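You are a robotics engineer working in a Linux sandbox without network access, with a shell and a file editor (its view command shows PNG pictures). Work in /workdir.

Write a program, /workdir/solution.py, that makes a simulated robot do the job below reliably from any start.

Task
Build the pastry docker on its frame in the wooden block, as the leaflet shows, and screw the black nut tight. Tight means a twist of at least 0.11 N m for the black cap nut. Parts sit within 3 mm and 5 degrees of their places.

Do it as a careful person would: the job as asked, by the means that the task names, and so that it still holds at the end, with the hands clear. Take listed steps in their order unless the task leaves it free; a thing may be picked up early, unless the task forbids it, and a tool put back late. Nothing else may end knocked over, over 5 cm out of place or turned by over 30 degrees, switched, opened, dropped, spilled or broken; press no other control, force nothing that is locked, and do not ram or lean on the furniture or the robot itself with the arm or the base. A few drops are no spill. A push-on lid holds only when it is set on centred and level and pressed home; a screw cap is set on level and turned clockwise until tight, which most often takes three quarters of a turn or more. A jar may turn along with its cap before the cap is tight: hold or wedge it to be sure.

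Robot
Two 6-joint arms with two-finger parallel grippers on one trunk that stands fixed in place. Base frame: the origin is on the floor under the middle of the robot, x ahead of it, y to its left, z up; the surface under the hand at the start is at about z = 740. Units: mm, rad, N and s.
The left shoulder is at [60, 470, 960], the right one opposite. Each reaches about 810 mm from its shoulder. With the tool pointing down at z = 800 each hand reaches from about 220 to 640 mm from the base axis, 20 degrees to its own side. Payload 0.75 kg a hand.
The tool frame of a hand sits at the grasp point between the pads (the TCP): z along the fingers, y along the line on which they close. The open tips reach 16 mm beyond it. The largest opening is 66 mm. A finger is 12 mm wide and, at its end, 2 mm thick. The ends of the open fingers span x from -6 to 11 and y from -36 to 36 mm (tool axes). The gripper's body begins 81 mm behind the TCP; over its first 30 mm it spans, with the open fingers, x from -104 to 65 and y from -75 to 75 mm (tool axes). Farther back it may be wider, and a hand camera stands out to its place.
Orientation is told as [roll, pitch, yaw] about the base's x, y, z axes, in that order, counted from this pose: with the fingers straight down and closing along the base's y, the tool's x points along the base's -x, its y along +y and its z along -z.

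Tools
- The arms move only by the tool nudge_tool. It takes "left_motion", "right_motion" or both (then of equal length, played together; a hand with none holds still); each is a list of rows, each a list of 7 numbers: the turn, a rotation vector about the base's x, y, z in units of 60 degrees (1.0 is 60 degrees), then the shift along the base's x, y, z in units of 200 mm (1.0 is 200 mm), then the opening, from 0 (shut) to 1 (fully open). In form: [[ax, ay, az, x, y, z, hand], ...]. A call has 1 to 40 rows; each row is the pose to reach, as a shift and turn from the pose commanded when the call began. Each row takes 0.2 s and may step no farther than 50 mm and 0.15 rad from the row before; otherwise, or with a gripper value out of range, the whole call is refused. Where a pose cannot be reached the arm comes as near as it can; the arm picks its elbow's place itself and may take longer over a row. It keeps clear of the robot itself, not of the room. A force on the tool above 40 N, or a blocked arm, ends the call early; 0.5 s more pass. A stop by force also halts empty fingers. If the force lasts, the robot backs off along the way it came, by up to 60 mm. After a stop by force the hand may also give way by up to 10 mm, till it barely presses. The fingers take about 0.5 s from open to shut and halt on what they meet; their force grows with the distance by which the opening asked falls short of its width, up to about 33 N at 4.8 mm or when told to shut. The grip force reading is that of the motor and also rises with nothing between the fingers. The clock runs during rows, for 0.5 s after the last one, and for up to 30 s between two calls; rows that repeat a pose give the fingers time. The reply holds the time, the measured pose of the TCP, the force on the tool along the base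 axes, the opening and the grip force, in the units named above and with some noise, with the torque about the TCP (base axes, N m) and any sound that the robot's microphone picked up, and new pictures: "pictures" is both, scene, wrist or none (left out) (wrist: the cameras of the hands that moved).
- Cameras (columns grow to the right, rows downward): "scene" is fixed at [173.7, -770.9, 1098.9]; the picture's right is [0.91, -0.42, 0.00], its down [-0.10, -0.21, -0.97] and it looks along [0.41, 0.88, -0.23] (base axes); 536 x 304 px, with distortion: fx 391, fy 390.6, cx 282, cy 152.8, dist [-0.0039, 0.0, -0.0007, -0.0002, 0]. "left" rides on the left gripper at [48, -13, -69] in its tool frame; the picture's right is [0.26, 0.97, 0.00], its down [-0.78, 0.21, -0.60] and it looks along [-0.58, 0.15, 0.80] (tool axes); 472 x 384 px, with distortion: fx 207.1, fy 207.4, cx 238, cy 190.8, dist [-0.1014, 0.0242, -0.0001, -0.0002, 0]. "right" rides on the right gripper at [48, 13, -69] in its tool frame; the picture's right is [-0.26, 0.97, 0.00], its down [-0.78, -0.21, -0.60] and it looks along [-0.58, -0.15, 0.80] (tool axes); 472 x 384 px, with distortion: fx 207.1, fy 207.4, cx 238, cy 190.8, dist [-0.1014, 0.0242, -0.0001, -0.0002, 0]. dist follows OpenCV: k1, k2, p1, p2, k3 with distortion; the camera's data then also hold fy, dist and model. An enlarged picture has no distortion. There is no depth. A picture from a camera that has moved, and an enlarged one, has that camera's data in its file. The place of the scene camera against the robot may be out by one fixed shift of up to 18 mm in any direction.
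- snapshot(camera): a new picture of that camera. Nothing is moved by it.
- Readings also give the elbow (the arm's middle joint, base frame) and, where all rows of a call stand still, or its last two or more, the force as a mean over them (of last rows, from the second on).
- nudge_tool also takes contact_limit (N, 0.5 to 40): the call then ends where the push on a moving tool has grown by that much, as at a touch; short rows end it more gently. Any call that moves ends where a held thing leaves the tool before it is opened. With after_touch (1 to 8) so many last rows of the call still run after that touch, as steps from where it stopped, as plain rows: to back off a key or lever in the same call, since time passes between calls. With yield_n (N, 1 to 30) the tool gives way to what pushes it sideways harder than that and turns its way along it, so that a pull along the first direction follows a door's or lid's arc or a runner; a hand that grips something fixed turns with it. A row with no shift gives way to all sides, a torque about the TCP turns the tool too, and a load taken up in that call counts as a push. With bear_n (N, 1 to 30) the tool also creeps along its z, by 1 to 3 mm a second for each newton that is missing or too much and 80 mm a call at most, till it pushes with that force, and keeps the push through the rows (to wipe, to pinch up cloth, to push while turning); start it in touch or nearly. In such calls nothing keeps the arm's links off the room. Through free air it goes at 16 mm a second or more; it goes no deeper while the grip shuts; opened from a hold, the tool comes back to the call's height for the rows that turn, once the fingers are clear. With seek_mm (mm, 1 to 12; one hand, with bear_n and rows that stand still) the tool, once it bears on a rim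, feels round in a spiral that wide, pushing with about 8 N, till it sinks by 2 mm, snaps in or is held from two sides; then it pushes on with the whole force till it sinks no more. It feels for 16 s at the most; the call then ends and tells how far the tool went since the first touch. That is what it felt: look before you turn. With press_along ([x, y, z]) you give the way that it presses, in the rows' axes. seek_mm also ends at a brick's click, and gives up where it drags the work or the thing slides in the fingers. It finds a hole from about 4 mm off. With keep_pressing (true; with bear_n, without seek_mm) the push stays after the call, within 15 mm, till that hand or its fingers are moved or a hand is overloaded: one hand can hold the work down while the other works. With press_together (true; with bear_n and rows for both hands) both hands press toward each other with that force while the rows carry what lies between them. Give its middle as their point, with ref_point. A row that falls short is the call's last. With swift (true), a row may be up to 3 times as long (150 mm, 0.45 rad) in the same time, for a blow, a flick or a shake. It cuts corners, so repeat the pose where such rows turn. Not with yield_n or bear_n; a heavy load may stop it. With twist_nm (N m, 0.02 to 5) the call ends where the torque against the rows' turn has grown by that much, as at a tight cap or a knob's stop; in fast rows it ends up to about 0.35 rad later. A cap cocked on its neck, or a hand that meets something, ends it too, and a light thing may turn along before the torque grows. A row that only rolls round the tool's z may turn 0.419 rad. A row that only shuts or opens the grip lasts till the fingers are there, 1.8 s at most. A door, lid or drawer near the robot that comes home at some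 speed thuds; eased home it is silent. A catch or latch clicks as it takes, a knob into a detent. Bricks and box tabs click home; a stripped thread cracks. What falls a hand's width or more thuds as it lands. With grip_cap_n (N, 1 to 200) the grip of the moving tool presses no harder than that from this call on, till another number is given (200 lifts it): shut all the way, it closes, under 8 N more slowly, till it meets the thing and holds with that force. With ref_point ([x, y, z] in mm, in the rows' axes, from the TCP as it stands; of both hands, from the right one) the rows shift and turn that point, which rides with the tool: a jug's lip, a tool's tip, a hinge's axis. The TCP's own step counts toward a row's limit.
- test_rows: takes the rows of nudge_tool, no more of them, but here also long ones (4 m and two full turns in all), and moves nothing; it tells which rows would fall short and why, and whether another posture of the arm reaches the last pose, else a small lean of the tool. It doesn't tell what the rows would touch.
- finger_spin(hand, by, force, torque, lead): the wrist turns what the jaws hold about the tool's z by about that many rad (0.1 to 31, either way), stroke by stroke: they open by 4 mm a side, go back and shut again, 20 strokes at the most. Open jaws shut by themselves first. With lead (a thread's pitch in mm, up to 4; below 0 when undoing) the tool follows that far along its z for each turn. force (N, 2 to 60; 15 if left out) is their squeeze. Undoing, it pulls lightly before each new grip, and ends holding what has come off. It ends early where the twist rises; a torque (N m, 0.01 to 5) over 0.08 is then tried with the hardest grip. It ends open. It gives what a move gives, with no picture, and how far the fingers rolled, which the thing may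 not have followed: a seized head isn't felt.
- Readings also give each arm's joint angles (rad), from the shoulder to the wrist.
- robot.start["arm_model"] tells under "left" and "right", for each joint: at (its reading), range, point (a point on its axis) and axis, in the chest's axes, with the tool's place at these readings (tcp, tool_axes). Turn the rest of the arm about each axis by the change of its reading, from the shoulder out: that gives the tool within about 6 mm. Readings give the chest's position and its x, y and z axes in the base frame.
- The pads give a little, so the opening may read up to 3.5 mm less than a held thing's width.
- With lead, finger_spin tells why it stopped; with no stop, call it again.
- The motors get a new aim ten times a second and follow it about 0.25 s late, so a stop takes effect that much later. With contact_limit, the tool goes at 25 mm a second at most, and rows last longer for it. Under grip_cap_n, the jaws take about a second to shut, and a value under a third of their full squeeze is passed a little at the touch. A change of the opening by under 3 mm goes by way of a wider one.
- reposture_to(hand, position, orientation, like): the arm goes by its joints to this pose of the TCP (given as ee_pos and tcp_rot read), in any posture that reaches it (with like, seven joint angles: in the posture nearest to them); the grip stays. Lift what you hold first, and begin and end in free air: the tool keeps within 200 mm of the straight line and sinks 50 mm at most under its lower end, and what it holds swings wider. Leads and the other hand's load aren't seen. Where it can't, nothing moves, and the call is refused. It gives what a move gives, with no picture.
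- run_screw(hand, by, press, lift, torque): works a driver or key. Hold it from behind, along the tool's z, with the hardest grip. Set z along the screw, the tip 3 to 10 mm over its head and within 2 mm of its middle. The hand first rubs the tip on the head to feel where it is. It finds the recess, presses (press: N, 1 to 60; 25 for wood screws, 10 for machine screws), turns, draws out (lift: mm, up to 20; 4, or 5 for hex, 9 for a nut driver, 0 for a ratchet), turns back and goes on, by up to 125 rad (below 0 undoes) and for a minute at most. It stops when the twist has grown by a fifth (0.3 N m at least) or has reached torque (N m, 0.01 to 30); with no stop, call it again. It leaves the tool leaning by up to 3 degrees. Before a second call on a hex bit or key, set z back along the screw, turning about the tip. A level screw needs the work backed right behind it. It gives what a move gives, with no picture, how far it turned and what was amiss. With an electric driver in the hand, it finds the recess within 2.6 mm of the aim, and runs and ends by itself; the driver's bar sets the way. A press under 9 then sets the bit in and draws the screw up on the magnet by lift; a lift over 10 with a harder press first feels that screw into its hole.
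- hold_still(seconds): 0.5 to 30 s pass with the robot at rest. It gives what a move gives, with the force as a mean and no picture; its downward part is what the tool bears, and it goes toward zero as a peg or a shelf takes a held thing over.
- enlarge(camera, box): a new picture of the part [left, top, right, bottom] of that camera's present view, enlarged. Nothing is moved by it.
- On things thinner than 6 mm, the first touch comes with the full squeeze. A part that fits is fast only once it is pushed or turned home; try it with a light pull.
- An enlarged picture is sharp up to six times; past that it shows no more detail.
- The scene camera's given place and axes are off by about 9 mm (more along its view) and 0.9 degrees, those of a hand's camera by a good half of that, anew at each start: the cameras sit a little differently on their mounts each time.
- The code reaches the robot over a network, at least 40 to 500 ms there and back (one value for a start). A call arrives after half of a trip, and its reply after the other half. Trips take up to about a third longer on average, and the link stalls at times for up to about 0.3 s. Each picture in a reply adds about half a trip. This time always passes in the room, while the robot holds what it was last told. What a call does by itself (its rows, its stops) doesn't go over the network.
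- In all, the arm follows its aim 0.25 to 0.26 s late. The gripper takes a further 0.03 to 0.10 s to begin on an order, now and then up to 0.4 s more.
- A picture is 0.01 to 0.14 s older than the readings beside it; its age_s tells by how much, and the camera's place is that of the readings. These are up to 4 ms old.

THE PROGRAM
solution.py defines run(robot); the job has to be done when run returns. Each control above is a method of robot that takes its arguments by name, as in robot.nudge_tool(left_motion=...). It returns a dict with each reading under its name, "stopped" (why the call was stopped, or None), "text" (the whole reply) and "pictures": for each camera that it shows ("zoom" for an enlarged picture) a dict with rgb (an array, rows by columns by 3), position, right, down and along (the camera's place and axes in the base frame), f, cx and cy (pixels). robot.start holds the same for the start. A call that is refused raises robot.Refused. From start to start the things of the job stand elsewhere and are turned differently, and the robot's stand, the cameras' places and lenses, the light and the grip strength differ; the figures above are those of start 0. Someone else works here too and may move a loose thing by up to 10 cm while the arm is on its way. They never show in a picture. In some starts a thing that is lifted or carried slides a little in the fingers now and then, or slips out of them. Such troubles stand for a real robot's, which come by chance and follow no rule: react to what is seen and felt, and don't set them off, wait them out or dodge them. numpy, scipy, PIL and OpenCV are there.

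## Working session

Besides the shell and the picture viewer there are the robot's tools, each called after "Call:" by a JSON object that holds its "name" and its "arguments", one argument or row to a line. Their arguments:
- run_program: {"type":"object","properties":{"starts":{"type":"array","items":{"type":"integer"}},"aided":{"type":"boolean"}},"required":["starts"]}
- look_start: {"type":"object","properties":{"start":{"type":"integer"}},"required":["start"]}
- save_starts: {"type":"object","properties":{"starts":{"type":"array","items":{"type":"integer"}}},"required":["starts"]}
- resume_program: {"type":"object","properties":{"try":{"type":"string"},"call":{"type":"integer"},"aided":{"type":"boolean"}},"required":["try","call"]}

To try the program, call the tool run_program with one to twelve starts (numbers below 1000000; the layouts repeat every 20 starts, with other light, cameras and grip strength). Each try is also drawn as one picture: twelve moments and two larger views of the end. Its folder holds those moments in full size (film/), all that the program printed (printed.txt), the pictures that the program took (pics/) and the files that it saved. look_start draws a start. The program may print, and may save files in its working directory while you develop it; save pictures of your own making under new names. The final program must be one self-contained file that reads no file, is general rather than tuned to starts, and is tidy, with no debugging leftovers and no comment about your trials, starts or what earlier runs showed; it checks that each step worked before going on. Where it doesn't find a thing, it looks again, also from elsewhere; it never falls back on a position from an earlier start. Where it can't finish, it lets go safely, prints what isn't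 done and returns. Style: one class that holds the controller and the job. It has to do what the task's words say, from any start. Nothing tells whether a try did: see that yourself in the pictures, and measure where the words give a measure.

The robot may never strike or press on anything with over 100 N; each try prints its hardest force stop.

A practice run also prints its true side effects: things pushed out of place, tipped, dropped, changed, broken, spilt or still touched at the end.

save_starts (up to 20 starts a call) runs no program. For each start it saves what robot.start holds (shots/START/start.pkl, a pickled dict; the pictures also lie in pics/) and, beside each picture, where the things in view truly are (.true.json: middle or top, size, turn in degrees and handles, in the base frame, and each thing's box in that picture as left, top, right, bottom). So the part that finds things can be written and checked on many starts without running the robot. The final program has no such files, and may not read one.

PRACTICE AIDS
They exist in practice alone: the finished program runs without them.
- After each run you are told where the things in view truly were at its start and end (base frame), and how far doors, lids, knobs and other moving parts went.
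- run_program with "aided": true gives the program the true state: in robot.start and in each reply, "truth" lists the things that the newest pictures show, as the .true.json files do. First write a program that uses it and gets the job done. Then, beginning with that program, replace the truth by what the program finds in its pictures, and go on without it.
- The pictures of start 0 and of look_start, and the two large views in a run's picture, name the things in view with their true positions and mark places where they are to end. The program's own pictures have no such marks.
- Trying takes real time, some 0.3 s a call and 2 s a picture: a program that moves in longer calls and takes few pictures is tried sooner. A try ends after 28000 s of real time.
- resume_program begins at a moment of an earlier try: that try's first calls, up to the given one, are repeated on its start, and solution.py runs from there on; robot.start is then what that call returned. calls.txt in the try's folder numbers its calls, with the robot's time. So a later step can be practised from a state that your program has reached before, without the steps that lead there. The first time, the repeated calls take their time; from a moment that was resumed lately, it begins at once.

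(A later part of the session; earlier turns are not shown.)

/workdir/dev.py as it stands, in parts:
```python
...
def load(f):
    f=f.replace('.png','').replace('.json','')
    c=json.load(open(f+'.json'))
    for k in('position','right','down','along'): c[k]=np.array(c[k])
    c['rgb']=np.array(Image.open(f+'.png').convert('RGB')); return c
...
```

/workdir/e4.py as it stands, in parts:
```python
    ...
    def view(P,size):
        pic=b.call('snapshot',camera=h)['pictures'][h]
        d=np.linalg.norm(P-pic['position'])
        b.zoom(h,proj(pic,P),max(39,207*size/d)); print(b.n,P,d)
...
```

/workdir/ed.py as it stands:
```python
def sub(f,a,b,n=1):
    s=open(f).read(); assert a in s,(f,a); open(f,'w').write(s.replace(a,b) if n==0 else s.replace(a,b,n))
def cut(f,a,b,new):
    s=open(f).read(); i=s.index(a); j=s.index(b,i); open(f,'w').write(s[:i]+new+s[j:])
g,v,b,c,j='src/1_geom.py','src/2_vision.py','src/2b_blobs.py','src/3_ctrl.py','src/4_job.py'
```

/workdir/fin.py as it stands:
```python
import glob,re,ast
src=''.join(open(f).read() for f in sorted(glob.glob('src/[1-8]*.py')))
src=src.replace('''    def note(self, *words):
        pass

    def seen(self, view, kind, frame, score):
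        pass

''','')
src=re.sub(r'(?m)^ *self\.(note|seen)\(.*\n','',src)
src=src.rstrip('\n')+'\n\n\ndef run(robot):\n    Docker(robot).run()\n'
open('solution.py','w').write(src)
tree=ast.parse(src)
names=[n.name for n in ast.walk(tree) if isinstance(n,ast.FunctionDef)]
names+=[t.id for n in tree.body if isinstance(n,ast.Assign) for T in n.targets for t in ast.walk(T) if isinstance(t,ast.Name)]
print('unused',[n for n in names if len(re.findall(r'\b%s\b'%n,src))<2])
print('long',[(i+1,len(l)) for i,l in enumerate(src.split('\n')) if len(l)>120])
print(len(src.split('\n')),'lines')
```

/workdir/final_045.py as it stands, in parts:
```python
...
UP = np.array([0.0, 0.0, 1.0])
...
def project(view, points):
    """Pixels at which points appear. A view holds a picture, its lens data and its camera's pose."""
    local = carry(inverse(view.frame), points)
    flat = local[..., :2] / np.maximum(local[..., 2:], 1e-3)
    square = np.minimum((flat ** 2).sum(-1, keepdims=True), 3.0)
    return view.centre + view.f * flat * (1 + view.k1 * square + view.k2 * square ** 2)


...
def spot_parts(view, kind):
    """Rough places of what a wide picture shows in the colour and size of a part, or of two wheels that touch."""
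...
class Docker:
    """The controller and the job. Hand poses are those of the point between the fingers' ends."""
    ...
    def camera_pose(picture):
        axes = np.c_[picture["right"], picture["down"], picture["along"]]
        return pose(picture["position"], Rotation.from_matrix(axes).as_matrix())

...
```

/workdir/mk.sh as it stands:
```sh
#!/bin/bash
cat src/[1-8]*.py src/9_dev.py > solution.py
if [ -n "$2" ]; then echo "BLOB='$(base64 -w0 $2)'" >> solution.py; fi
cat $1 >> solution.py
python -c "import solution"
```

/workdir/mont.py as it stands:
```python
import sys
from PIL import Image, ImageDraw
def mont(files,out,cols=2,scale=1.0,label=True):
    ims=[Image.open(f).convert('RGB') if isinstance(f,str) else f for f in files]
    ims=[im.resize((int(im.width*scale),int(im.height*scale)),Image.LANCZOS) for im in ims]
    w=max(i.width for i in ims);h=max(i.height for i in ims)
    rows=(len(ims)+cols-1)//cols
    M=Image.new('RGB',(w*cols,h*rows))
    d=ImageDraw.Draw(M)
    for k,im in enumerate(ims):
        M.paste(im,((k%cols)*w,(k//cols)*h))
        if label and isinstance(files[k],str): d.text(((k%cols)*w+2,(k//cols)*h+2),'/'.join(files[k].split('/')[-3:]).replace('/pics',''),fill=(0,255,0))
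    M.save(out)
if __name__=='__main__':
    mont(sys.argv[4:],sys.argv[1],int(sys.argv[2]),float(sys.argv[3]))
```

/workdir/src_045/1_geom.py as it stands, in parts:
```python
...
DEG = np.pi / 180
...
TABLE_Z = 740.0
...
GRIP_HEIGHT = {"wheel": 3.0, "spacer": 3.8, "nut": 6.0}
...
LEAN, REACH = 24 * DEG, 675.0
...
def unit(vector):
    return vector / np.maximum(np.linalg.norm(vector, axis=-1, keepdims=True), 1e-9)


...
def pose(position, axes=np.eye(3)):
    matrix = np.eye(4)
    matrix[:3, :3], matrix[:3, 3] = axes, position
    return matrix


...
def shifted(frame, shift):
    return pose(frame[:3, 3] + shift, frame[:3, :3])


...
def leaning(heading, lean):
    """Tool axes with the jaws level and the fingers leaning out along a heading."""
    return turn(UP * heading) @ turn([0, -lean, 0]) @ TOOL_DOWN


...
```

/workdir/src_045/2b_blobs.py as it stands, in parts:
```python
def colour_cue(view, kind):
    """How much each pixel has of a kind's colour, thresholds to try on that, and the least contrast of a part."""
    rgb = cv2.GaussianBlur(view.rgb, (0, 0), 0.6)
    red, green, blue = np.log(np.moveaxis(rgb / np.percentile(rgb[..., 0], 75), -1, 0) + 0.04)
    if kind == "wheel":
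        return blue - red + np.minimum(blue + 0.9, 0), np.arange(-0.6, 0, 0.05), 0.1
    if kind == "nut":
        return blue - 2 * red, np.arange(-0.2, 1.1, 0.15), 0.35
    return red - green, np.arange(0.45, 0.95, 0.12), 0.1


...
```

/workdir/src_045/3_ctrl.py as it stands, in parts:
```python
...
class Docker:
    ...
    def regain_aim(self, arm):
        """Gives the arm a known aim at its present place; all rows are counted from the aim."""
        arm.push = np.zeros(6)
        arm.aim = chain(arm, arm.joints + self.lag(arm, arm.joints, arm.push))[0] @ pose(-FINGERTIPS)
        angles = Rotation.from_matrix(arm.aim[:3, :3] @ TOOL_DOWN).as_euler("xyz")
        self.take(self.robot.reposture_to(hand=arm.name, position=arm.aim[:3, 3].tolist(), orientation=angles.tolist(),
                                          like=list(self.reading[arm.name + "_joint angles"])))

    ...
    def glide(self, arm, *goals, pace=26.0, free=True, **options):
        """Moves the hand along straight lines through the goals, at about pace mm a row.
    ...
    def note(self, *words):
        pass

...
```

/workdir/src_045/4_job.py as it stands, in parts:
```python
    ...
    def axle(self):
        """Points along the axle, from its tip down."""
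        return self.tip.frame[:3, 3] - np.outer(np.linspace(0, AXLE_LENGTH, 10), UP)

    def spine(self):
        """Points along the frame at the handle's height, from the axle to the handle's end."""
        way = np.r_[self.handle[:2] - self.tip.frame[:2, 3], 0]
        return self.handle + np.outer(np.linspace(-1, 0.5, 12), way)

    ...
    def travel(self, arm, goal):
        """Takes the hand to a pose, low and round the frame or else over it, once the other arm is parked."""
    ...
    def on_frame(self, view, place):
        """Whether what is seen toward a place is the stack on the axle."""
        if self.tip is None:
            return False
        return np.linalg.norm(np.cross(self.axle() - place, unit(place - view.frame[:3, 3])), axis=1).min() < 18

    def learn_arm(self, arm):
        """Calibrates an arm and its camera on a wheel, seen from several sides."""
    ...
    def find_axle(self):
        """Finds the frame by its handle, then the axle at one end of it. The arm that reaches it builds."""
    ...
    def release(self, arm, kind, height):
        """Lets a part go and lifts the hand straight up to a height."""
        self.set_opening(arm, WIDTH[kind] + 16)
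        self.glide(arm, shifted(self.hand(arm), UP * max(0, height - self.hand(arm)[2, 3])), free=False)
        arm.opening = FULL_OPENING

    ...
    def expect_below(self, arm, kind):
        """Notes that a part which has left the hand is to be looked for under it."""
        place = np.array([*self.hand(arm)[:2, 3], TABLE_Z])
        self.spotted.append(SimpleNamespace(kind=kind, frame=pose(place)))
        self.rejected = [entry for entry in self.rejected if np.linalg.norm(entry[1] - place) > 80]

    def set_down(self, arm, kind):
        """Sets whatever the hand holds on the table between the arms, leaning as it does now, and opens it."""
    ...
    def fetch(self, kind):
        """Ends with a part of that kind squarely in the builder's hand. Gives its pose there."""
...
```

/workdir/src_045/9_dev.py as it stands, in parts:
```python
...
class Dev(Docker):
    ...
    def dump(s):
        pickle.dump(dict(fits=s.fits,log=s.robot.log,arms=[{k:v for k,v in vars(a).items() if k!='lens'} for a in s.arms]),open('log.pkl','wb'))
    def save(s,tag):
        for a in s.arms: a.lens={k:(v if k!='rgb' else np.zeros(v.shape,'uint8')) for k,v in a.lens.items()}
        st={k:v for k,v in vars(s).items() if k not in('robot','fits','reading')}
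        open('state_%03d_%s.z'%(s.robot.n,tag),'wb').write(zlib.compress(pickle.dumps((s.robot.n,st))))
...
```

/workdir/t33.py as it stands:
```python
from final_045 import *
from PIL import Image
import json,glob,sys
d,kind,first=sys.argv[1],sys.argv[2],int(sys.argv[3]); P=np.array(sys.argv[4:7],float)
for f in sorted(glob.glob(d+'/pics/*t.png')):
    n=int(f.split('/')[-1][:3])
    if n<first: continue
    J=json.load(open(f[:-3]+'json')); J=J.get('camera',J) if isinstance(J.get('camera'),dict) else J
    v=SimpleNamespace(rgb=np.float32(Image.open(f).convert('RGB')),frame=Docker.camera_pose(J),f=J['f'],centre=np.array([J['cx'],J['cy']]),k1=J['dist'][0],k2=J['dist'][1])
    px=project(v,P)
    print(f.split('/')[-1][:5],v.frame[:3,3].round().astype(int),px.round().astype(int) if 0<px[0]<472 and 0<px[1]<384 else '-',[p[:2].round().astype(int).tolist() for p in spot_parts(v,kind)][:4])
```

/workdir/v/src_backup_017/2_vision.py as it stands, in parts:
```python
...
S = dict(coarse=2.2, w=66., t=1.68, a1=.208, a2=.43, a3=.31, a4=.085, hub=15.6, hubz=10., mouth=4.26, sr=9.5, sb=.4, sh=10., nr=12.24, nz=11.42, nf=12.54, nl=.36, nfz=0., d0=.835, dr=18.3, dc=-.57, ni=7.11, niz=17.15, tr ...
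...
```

View /workdir/m.png

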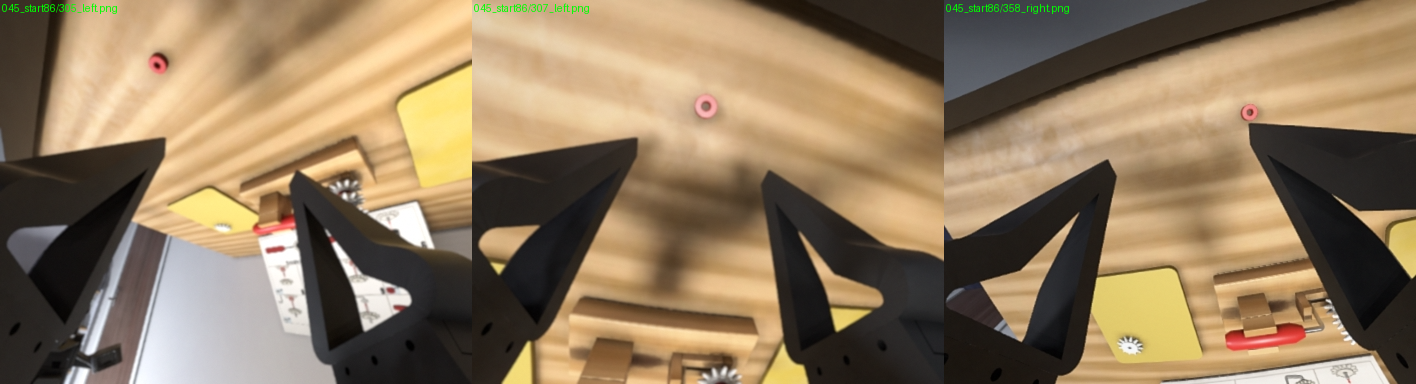

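```bash
cd /workdir && cat > t35.py <<'E'
import final_045 as S
from final_045 import *
from PIL import Image
import json,glob,sys,collections
from multiprocessing import Pool
old=S.colour_cue
def new(view,kind):
    rgb = cv2.GaussianBlur(view.rgb, (0, 0), 0.6)
    red, green, blue = np.log(np.moveaxis(rgb / np.percentile(rgb[..., 0], 75), -1, 0) + 0.04)
    return red + 0.5*blue - 1.5*green, np.arange(0.15, 0.95, 0.08), 0.1
def job(f):
    J=json.load(open(f[:-3]+'json')); J=J.get('camera',J) if isinstance(J.get('camera'),dict) else J
    v=SimpleNamespace(rgb=np.float32(Image.open(f).convert('RGB')),frame=Docker.camera_pose(J),f=J['f'],centre=np.array([J['cx'],J['cy']]),k1=J['dist'][0],k2=J['dist'][1])
    out=[]
    for cue in (old,new):
        S.colour_cue=cue
        out.append([p for p in spot_parts(v,'spacer') if 160<p[0]<740])
    A,B=out
    lost=[p for p in A if all(np.linalg.norm(p-q)>10 for q in B)]; gain=[p for p in B if all(np.linalg.norm(p-q)>10 for q in A)]
    def crop(p):
        u=project(v,p+5*UP).round().astype(int); im=np.pad(v.rgb,((60,60),(60,60),(0,0)))
        return im[u[1]+36:u[1]+84,u[0]+36:u[0]+84].astype('uint8')
    return len(A),[crop(p) for p in lost],[crop(p) for p in gain]
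if __name__=='__main__':
    F=sorted(glob.glob('runs/04[2-5]*/pics/*t.png'))
    R=Pool(8).map(job,F)
    lost=[c for r in R for c in r[1]]; gain=[c for r in R for c in r[2]]
    print(len(F),sum(r[0] for r in R),'lost',len(lost),'gain',len(gain))
    T=lost+[np.zeros((48,48,3),'uint8')]*(24-len(lost)%24)+gain[::max(1,len(gain)//200)]
    T=[t for t in T if t.shape==(48,48,3)]; T+=[T[0]*0]*(-len(T)%24)
    Image.fromarray(np.vstack([np.hstack(T[i:i+24]) for i in range(0,len(T),24)])).save('m.png')
E
time python t35.py
```

```text
751 687 lost 6 gain 34
real	0m9.711s
user	0m17.122s
sys	0m1.829s
```

View /workdir/m.png

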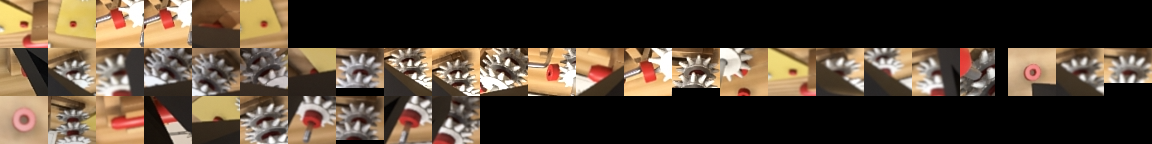

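```bash
cd /workdir && python - <<'E'
import numpy as np,cv2
from PIL import Image
np.set_printoptions(precision=2,suppress=True,linewidth=200)
im=np.float32(Image.open('runs/045_start86/pics/307_left.png').convert('RGB'))
rgb=cv2.GaussianBlur(im,(0,0),.6)
r,g,b=np.log(np.moveaxis(rgb/np.percentile(rgb[...,0],75),-1,0)+.04)
print(rgb[106,216:254:2].astype(int).T)
for k in (0,.5,.8): print((r-g+k*(b-g))[106,216:254:2])
E
```

```text
[[207 200 195 200 238 247 219 157 147 142 144 176 239 247 227 199 199 207 216]
 [177 170 163 152 176 185 162 116 119 117 102 103 161 173 162 154 166 175 184]
 [144 139 134 133 171 184 158 105 103  99  87  96 159 170 150 126 131 139 146]]
[0.15 0.15 0.17 0.26 0.29 0.28 0.29 0.29 0.19 0.18 0.32 0.5  0.38 0.35 0.33 0.24 0.17 0.16 0.15]
[0.06 0.06 0.08 0.2  0.28 0.28 0.28 0.24 0.12 0.11 0.24 0.47 0.37 0.34 0.29 0.15 0.06 0.05 0.04]
[-0.    0.    0.03  0.16  0.27  0.28  0.27  0.21  0.08  0.06  0.2   0.45  0.37  0.33  0.27  0.09 -0.   -0.01 -0.02]
```

```bash
cd /workdir && sed -i 's/return red + 0.5\*blue - 1.5\*green, np.arange(0.15, 0.95, 0.08), 0.1/return red + 0.7*blue - 1.7*green, np.geomspace(0.14, 0.9, 10), 0.08/; s#runs/04\[2-5\]\*/pics/\*t.png#runs/0*/pics/*t.png#' t35.py && time python t35.py
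```

```text
751 687 lost 19 gain 58
real	0m10.595s
user	0m18.645s
sys	0m1.964s
```

View /workdir/m.png

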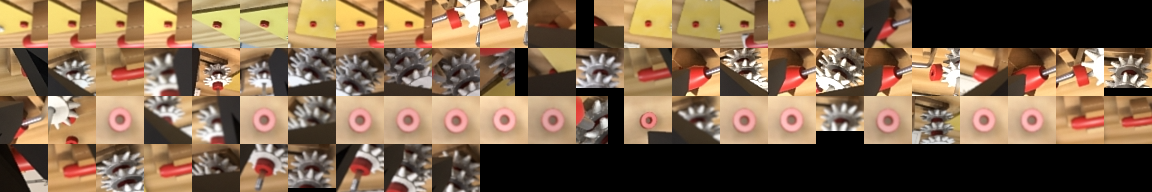

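```bash
cd /workdir && python - <<'E'
from ed import *
sub(b,'''    return red - green, np.arange(0.45, 0.95, 0.12), 0.1''','''    return red + 0.7 * blue - 1.7 * green, np.geomspace(0.14, 0.9, 10), 0.08''')
sub(j,'''        """Whether what is seen toward a place is the stack on the axle."""
        if self.tip is None:
            return False
        return np.linalg.norm(np.cross(self.axle() - place, unit(place - view.frame[:3, 3])), axis=1).min() < 18
''','''        """Whether what is seen toward a place is the frame's handle or the stack on its axle."""
        if self.tip is None:
            return False
        points = np.r_[self.axle(), self.spine()[5:]]
        return np.linalg.norm(np.cross(points - place, unit(place - view.frame[:3, 3])), axis=1).min() < 18
''')
E
ls runs/045_start98/pics | grep png | tail -70 | head -34 | sed 's/.png//' | tr '\n' ' '; echo; python t33.py runs/045_start98 wheel 330 592 40 764 | head -24
```

```text
283_zoom 284_zoom 292_zoom 296_zoom 299_right 300_zoom 304_zoom 309_zoom 317_left 318_zoom 321_zoom 325_zoom 327_zoom 328_zoom 329_zoom 340_zoom 342_zoom 343_zoom 345_zoom 346_zoom 348_left 351_left 353_left 355_left 358_right 362_left 364_left 366_left 368_left 370_left 372_left 374_left 377_left 379_left 
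348_l [260 132 953] [335 197] []
351_l [411 158 961] [233 144] [[774, 228], [733, 199]]
353_l [634 226 866] - []
355_l [410 294 950] [107 143] [[562, 22], [567, -34]]
358_r [ 442 -132  962] [293 142] [[539, 114]]
362_l [415 191 949] [199 151] []
364_l [262 132 951] [337 197] []
366_l [198 308 955] [230 219] [[162, 109]]
368_l [286 416 950] [ 31 154] []
370_l [490 432 952] - []
372_l [420 145 963] [239 136] [[555, 43], [599, 23]]
374_l [515 291 951] [24 57] []
377_l [520 188 952] [137  70] [[554, 19], [556, -17]]
379_l [ 263   76 1009] [144 332] [[359, -157], [125, 54], [124, 88]]
382_r [ 271 -246  887] [264 241] []
385_l [ 277  388 1007] - [[116, 428]]
388_r [ 413 -303  955] [414 156] []
391_r [ 263 -139  954] [183 202] []
393_r [ 202 -320  954] [270 226] [[160, -135]]
395_r [ 286 -425  955] - []
397_r [ 488 -444  956] - []
399_r [ 430 -152  967] [299 146] [[534, 118]]
402_l [414 189 934] [198 160] []
406_r [ 519 -302  956] - []
```

```bash
cd /workdir && p=runs/045_start98/pics; python mont.py m.png 4 0.75 $p/325_zoom.png $p/327_zoom.png $p/329_zoom.png $p/340_zoom.png $p/343_zoom.png $p/372_left.png $p/377_left.png $p/399_right.png; grep -n -E "enlarge|snapshot|nudge" runs/045_start98/calls.txt | sed -n '288,316p' | cut -d: -f2 | tr '\n' ';'
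```

```text
291 440.6 s nudge_tool;293 442.8 s nudge_tool;294 444.2 s nudge_tool;295 445.8 s nudge_tool;296 447.0 s nudge_tool;297 448.6 s nudge_tool;298 449.6 s nudge_tool;299 450.8 s nudge_tool;300 450.9 s enlarge;301 453.2 s nudge_tool;302 453.3 s enlarge;303 453.5 s enlarge;304 456.6 s nudge_tool;305 456.7 s enlarge;306 456.9 s enlarge;307 460.7 s nudge_tool;308 460.8 s snapshot;309 464.3 s nudge_tool;310 464.4 s snapshot;311 468.2 s nudge_tool;312 468.3 s snapshot;313 471.8 s nudge_tool;314 471.9 s snapshot;315 475.5 s nudge_tool;316 480.9 s nudge_tool;317 481.0 s snapshot;318 486.6 s nudge_tool;319 490.0 s nudge_tool;320 490.1 s snapshot;
```

View /workdir/m.png

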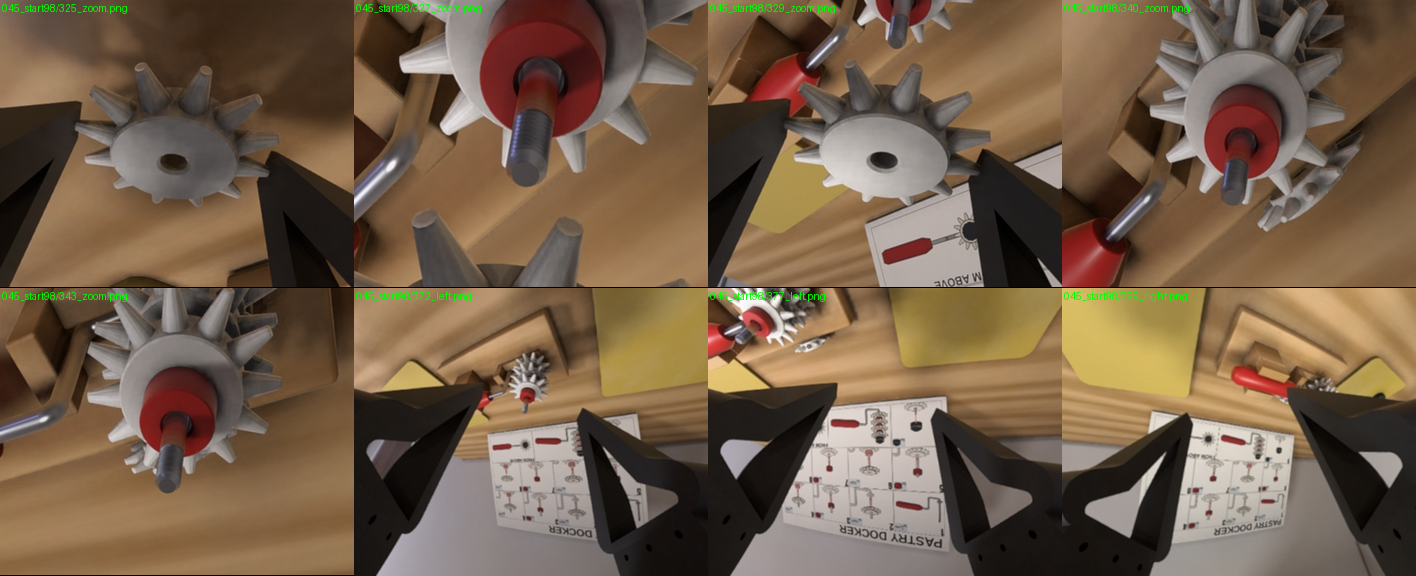

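```bash
cd /workdir && cat > x18.py <<'E'
class Near(Dev):
    at=None
    def free_spot(s): return super().free_spot() if s.at is None else s.at
    def build(s):
        for arm in s.arms: s.regain_aim(arm)
        for arm in (s.helper,s.builder): s.learn_arm(arm)
        s.find_axle(); arm=s.builder
        for kind,p in (('spacer',(268,-14)),('nut',(268,-14)),('wheel',(275,-14)),('spacer',(280,120)),('nut',(285,200))):
            s.fetch(kind)
            p=np.array([*p,TABLE_Z]); goal=pose(p+UP*(GRIP_HEIGHT[kind]+1),leaning(-65*DEG,LEAN))
            s.travel(arm,shifted(goal,UP*30)); s.glide(arm,goal,pace=8,free=False); s.release(arm,kind,TABLE_Z+60)
            keep=s.spotted; s.spotted=[]; s.expect_below(arm,kind); s.note('PUT',kind,p)
            s.fetch(kind); s.note('GOT'); s.spotted+=keep
            s.at=np.array([400,dict(spacer=200,nut=270,wheel=350)[kind],TABLE_Z]); s.set_down(arm,kind); s.at=None
def run(robot):
    d=Near(robot)
    try: d.run()
    finally: d.dump()
E
./mk.sh x18.py
```

```text
(no output)
```

Call:
{"name": "run_program", "arguments": {
  "starts": [86,18,19],
  "aided": true
}}

```text
start 86: the program ran to its end; ended at 497 s after 278 calls; force stops 0; side effects: none; picture: runs/046_start86/film.png
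truly, at the start (base frame, mm): spiked wheel middle [509.0, 214.0, 754.0], turned -89.0 degrees; red spacer middle [626.0, -200.0, 754.0], turned -90.0 degrees; spiked wheel middle [511.0, -210.0, 754.0], turned -78.0 degrees; red spacer middle [622.0, 211.0, 754.0], turned -89.0 degrees; spiked wheel middle [615.0, 298.0, 754.0], turned -69.0 degrees; red spacer middle [506.0, -298.0, 754.0], turned -90.0 degrees; spiked wheel middle [616.0, -290.0, 754.0], turned -83.0 degrees; black cap nut middle [510.0, 302.0, 757.0], turned -89.0 degrees; docker frame middle [536.0, -13.0, 817.0], turned -90.0 degrees; wooden assembly block middle [536.0, 0.0, 783.0], turned -90.0 degrees; yellow cutting board middle [566.0, -250.0, 744.0], turned -90.0 degrees; yellow cutting board middle [566.0, 255.0, 744.0], turned -89.0 degrees
truly, at the end (base frame, mm): spiked wheel middle [396.0, 349.0, 745.0], turned -139.0 degrees; red spacer middle [626.0, -200.0, 754.0], turned -90.0 degrees; spiked wheel middle [511.0, -210.0, 754.0], turned -78.0 degrees; red spacer middle [394.0, 200.0, 745.0], turned 124.0 degrees; spiked wheel middle [615.0, 298.0, 754.0], turned -69.0 degrees; red spacer middle [506.0, -298.0, 754.0], turned -90.0 degrees; spiked wheel middle [616.0, -290.0, 754.0], turned -83.0 degrees; black cap nut middle [394.0, 269.0, 748.0], turned 132.0 degrees; yellow cutting board middle [566.0, 254.0, 744.0], turned -89.0 degrees; yellow cutting board middle [566.0, -250.0, 744.0], turned -90.0 degrees; docker frame middle [536.0, -13.0, 817.0], turned -90.0 degrees
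The docker is built and its nut is tight.

start 18: the program ran to its end; ended at 475 s after 291 calls; force stops 0; side effects: none; picture: runs/046_start18/film.png
truly, at the start (base frame, mm): spiked wheel middle [508.0, 210.0, 754.0], turned -94.0 degrees; red spacer middle [625.0, -179.0, 754.0], turned -86.0 degrees; spiked wheel middle [511.0, -196.0, 754.0], turned -74.0 degrees; red spacer middle [620.0, 197.0, 754.0], turned -94.0 degrees; spiked wheel middle [621.0, 284.0, 754.0], turned -74.0 degrees; red spacer middle [511.0, -285.0, 754.0], turned -86.0 degrees; spiked wheel middle [621.0, -270.0, 754.0], turned -79.0 degrees; black cap nut middle [516.0, 297.0, 757.0], turned -94.0 degrees; docker frame middle [536.0, -13.0, 817.0], turned -90.0 degrees; wooden assembly block middle [536.0, 0.0, 783.0], turned -90.0 degrees; yellow cutting board middle [568.0, 246.0, 744.0], turned -94.0 degrees
truly, at the end (base frame, mm): spiked wheel middle [402.0, 348.0, 745.0], turned -139.0 degrees; red spacer middle [625.0, -179.0, 754.0], turned -86.0 degrees; spiked wheel middle [511.0, -196.0, 754.0], turned -74.0 degrees; red spacer middle [399.0, 199.0, 745.0], turned 123.0 degrees; spiked wheel middle [621.0, 284.0, 754.0], turned -74.0 degrees; red spacer middle [511.0, -285.0, 754.0], turned -86.0 degrees; spiked wheel middle [621.0, -270.0, 754.0], turned -79.0 degrees; black cap nut middle [401.0, 268.0, 748.0], turned 133.0 degrees; yellow cutting board middle [568.0, 246.0, 744.0], turned -94.0 degrees; yellow cutting board middle [568.0, -233.0, 744.0], turned -86.0 degrees; docker frame middle [536.0, -13.0, 817.0], turned -90.0 degrees
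The docker is built and its nut is tight.

start 19: the program ran to its end; ended at 488 s after 286 calls; force stops 0; side effects: none; picture: runs/046_start19/film.png
truly, at the start (base frame, mm): spiked wheel middle [508.0, 202.0, 754.0], turned -91.0 degrees; red spacer middle [626.0, -200.0, 754.0], turned -90.0 degrees; spiked wheel middle [511.0, -210.0, 754.0], turned -78.0 degrees; red spacer middle [621.0, 196.0, 754.0], turned -91.0 degrees; spiked wheel middle [617.0, 283.0, 754.0], turned -71.0 degrees; red spacer middle [506.0, -298.0, 754.0], turned -90.0 degrees; spiked wheel middle [616.0, -290.0, 754.0], turned -83.0 degrees; black cap nut middle [512.0, 290.0, 757.0], turned -91.0 degrees; docker frame middle [536.0, -13.0, 817.0], turned -90.0 degrees; wooden assembly block middle [536.0, 0.0, 783.0], turned -90.0 degrees; yellow cutting board middle [567.0, 241.0, 744.0], turned -91.0 degrees; yellow cutting board middle [566.0, -250.0, 744.0], turned -90.0 degrees
truly, at the end (base frame, mm): spiked wheel middle [400.0, 355.0, 745.0], turned -138.0 degrees; red spacer middle [626.0, -200.0, 754.0], turned -90.0 degrees; spiked wheel middle [511.0, -210.0, 754.0], turned -78.0 degrees; red spacer middle [404.0, 205.0, 745.0], turned 127.0 degrees; spiked wheel middle [617.0, 283.0, 754.0], turned -71.0 degrees; red spacer middle [506.0, -298.0, 754.0], turned -90.0 degrees; spiked wheel middle [616.0, -290.0, 754.0], turned -83.0 degrees; black cap nut middle [403.0, 275.0, 748.0], turned 161.0 degrees; yellow cutting board middle [566.0, -250.0, 744.0], turned -90.0 degrees; yellow cutting board middle [567.0, 241.0, 744.0], turned -91.0 degrees; docker frame middle [536.0, -13.0, 817.0], turned -90.0 degrees; wooden assembly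 block middle [536.0, 0.0, 783.0], turned -90.0 degrees
The docker is built and its nut is tight.
```

```bash
cd /workdir && for d in runs/046_start*; do echo == $d; awk '/PUT/{f=1} f{print} /GOT/{f=0}' $d/log.txt | grep -E "PUT|GOT|seen|scan|STOP" | sed -E "s/axis \[.*\] //; s/ +/ /g; s/\.[0-9]+([], ])/\1/g; s/^\[([0-9]+) [0-9]+s\]/\1/" | cut -c1-70 | head -50 | tr '\n' ';' | sed 's/GOT;/GOT\n/g'; done
```

```text
== runs/046_start18
58 PUT spacer [268. -14. 740.];60 scan [('spacer', [268, -15])];61 seen spacer [267 -14 743] score 0.77;62 seen spacer [268 -15 743] score 0.7;65 seen spacer [268 -15 742] score 0.62;72 seen spacer [269 -17 763 ] score 0.56;78 scan [('spacer', [364, -1])];79 seen spacer [366 -3 740] score 0.79;80 seen spacer [366 -3 740] score 0.82;83 seen spacer [366 -2 740] score 0.84;91 scan [('spacer', [365, -1])];92 seen spacer [366 -2 741] score 0.82;93 seen spacer [366 -2 740] score 0.81;96 seen spacer [366 -2 741] score 0.82;101 seen spacer [365 -1 765] score 0.76;101 GOT
120 PUT nut [268. -14. 740.];122 scan [('nut', [267, -16])];123 seen nut [266 -15 746 ] score 0.76;124 seen nut [267 -15 745] score 0.81;127 seen nut [267 -15 742] score 0.75;131 seen nut [267 -14 763] score 0.58;137 scan [('nut', [365, 3])];138 seen nut [367 -0 741] score 0.79;139 seen nut [367 -0 741] score 0.8;142 seen nut [367 0 742 ] score 0.77;147 seen nut [366 2 764] score 0.72;147 GOT
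165 PUT wheel [275. -14. 740.];167 scan [('wheel', [274, -11])];168 seen wheel [273 -10 742] score 0.67;171 seen wheel [274 -9 742] score 0.78;177 seen wheel [273 -8 761 ] score 0.72;183 scan [('wheel', [366, -3])];184 seen wheel [367 -4 741 ] score 0.68;187 seen wheel [367 -4 741] score 0.73;191 seen wheel [368 -5 764] score 0.63;191 GOT
210 PUT spacer [280. 120. 740.];212 scan [('spacer', [280, 122])];213 seen spacer [280 122 744] score 0.75;214 seen spacer [280 122 744] score 0.76;217 seen spacer [280 122 743] score 0.68;223 seen spacer [280 121 765 ] score 0.65;229 scan [('spacer', [365, 1])];230 seen spacer [367 -0 740] score 0.85;231 seen spacer [367 -0 740 ] score 0.78;234 seen spacer [367 -0 741] score 0.8;239 seen spacer [366 1 765] score 0.82;239 GOT
== runs/046_start19
57 PUT spacer [268. -14. 740.];59 scan [('spacer', [269, -13])];60 seen spacer [269 -11 743] score 0.78;61 seen spacer [269 -12 742] score 0.63;64 seen spacer [268 -12 742] score 0.56;69 seen spacer [269 -12 764] score 0.63;75 scan [('spacer', [364, -3])];76 seen spacer [365 -5 740] score 0.79;77 seen spacer [365 -5 740] score 0.78;80 seen spacer [365 -4 741] score 0.78;85 seen spacer [363 -1 762] score 0.79;85 GOT
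104 PUT nut [268. -14. 740.];106 scan [('spacer', [401, 192]), ('nut', [268, -14])];107 seen nut [267 -13 745 ] score 0.71;108 seen nut [267 -13 741] score 0.77;111 seen nut [267 -13 743. ] score 0.72;115 seen nut [266 -14 764] score 0.67;121 scan [('nut', [362, 2])];122 seen nut [365 -2 741. ] score 0.78;123 seen nut [365 -2 741] score 0.81;126 seen nut [365 -2 741] score 0.71;133 seen nut [364 -0 763] score 0.67;133 GOT
152 PUT wheel [275. -14. 740.];154 scan [('wheel', [274, -11]), ('spacer', [405, 191])];155 seen wheel [273 -10 741] score 0.71;158 seen wheel [273 -9 740] score 0.71;164 seen wheel [271 -7 759] score 0.73;170 scan [('wheel', [364, -0])];171 seen wheel [366 -2 740] score 0.66;174 seen wheel [365 -2 740 ] score 0.7;178 seen wheel [365 -1 762] score 0.64;178 GOT
197 PUT spacer [280. 120. 740.];199 scan [('wheel', [626, 281]), ('spacer', [279, 124])];200 seen spacer [278 125 741] score 0.8;201 seen spacer [279 125 742 ] score 0.64;204 seen spacer [279 124 741 ] score 0.56;208 seen spacer [277 127 763] score 0.74;214 scan [('spacer', [362, -0])];215 seen spacer [365 -2 740] score 0.82;216 seen spacer [365 -2 740] score 0.78;219 seen spacer [365 -2 740] score 0.76;225 seen spacer [365 -2 764] score 0.82;225 GOT
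245 PUT nut [285. 200. 740.];247 scan [('wheel', [618, 274]), ('spacer', [400, 199]), ('nut', [285,;248 seen nut [285 203 751] score 0.7;260 scan [('nut', [357, -5])];== runs/046_start86
57 PUT spacer [268. -14. 740.];59 scan [('wheel', [428, -180]), ('spacer', [269, -14])];60 seen spacer [268 -13 743] score 0.64;61 seen spacer [269 -13 742 ] score 0.62;64 seen spacer [268 -12 741] score 0.49;68 seen spacer [269 -13 763. ] score 0.51;74 scan [('spacer', [365, 1])];75 seen spacer [367 -2 739] score 0.75;76 seen spacer [367 -2 739] score 0.73;79 seen spacer [367 -1 740] score 0.72;84 seen spacer [366 -1 764] score 0.68;84 GOT
104 PUT nut [268. -14. 740.];106 scan [('wheel', [426, -183]), ('nut', [270, -16])];107 seen nut [269 -14 744] score 0.67;108 seen nut [269 -14 743] score 0.73;111 seen nut [269 -15 742] score 0.66;115 seen nut [268 -17 765] score 0.57;121 scan [('nut', [362, 6])];122 seen nut [365 0 739 ] score 0.73;123 seen nut [365 0 739] score 0.74;126 seen nut [365 1 740] score 0.65;131 seen nut [364 1 764] score 0.69;131 GOT
150 PUT wheel [275. -14. 740.];152 scan [('wheel', [274, -12])];153 seen wheel [273 -11 741] score 0.57;156 seen wheel [272 -11 741] score 0.62;160 seen wheel [273 -8 761] score 0.62;167 scan [('wheel', [364, 0])];168 seen wheel [366 -2 740] score 0.56;171 seen wheel [366 -1 740] score 0.56;176 seen wheel [366 -1 763] score 0.53;176 GOT
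195 PUT spacer [280. 120. 740.];197 scan [('wheel', [430, 0]), ('wheel', [478, -31]), ('spacer', [279,;198 seen spacer [279 122 743] score 0.63;199 seen spacer [279 122 743] score 0.64;202 seen spacer [279 122 742] score 0.54;206 seen spacer [278 124 764] score 0.53;212 scan [('spacer', [365, 74])];213 seen spacer [367 72 739] score 0.77;214 seen spacer [367 72 740. ] score 0.77;217 seen spacer [367 72 741] score 0.7;224 seen spacer [366 71 766. ] score 0.75;224 GOT
246 PUT nut [285. 200. 740.];248 scan [('wheel', [621, 302]), ('spacer', [399, 201]), ('nut', [286,;249 seen nut [285 201 744] score 0.62;250 seen nut [285 201 742] score 0.67;
```

```bash
cd /workdir && python fin.py && python -c "import solution" && cp solution.py cand_047.py
```

```text
unused ['__init__']
long []
1397 lines
```

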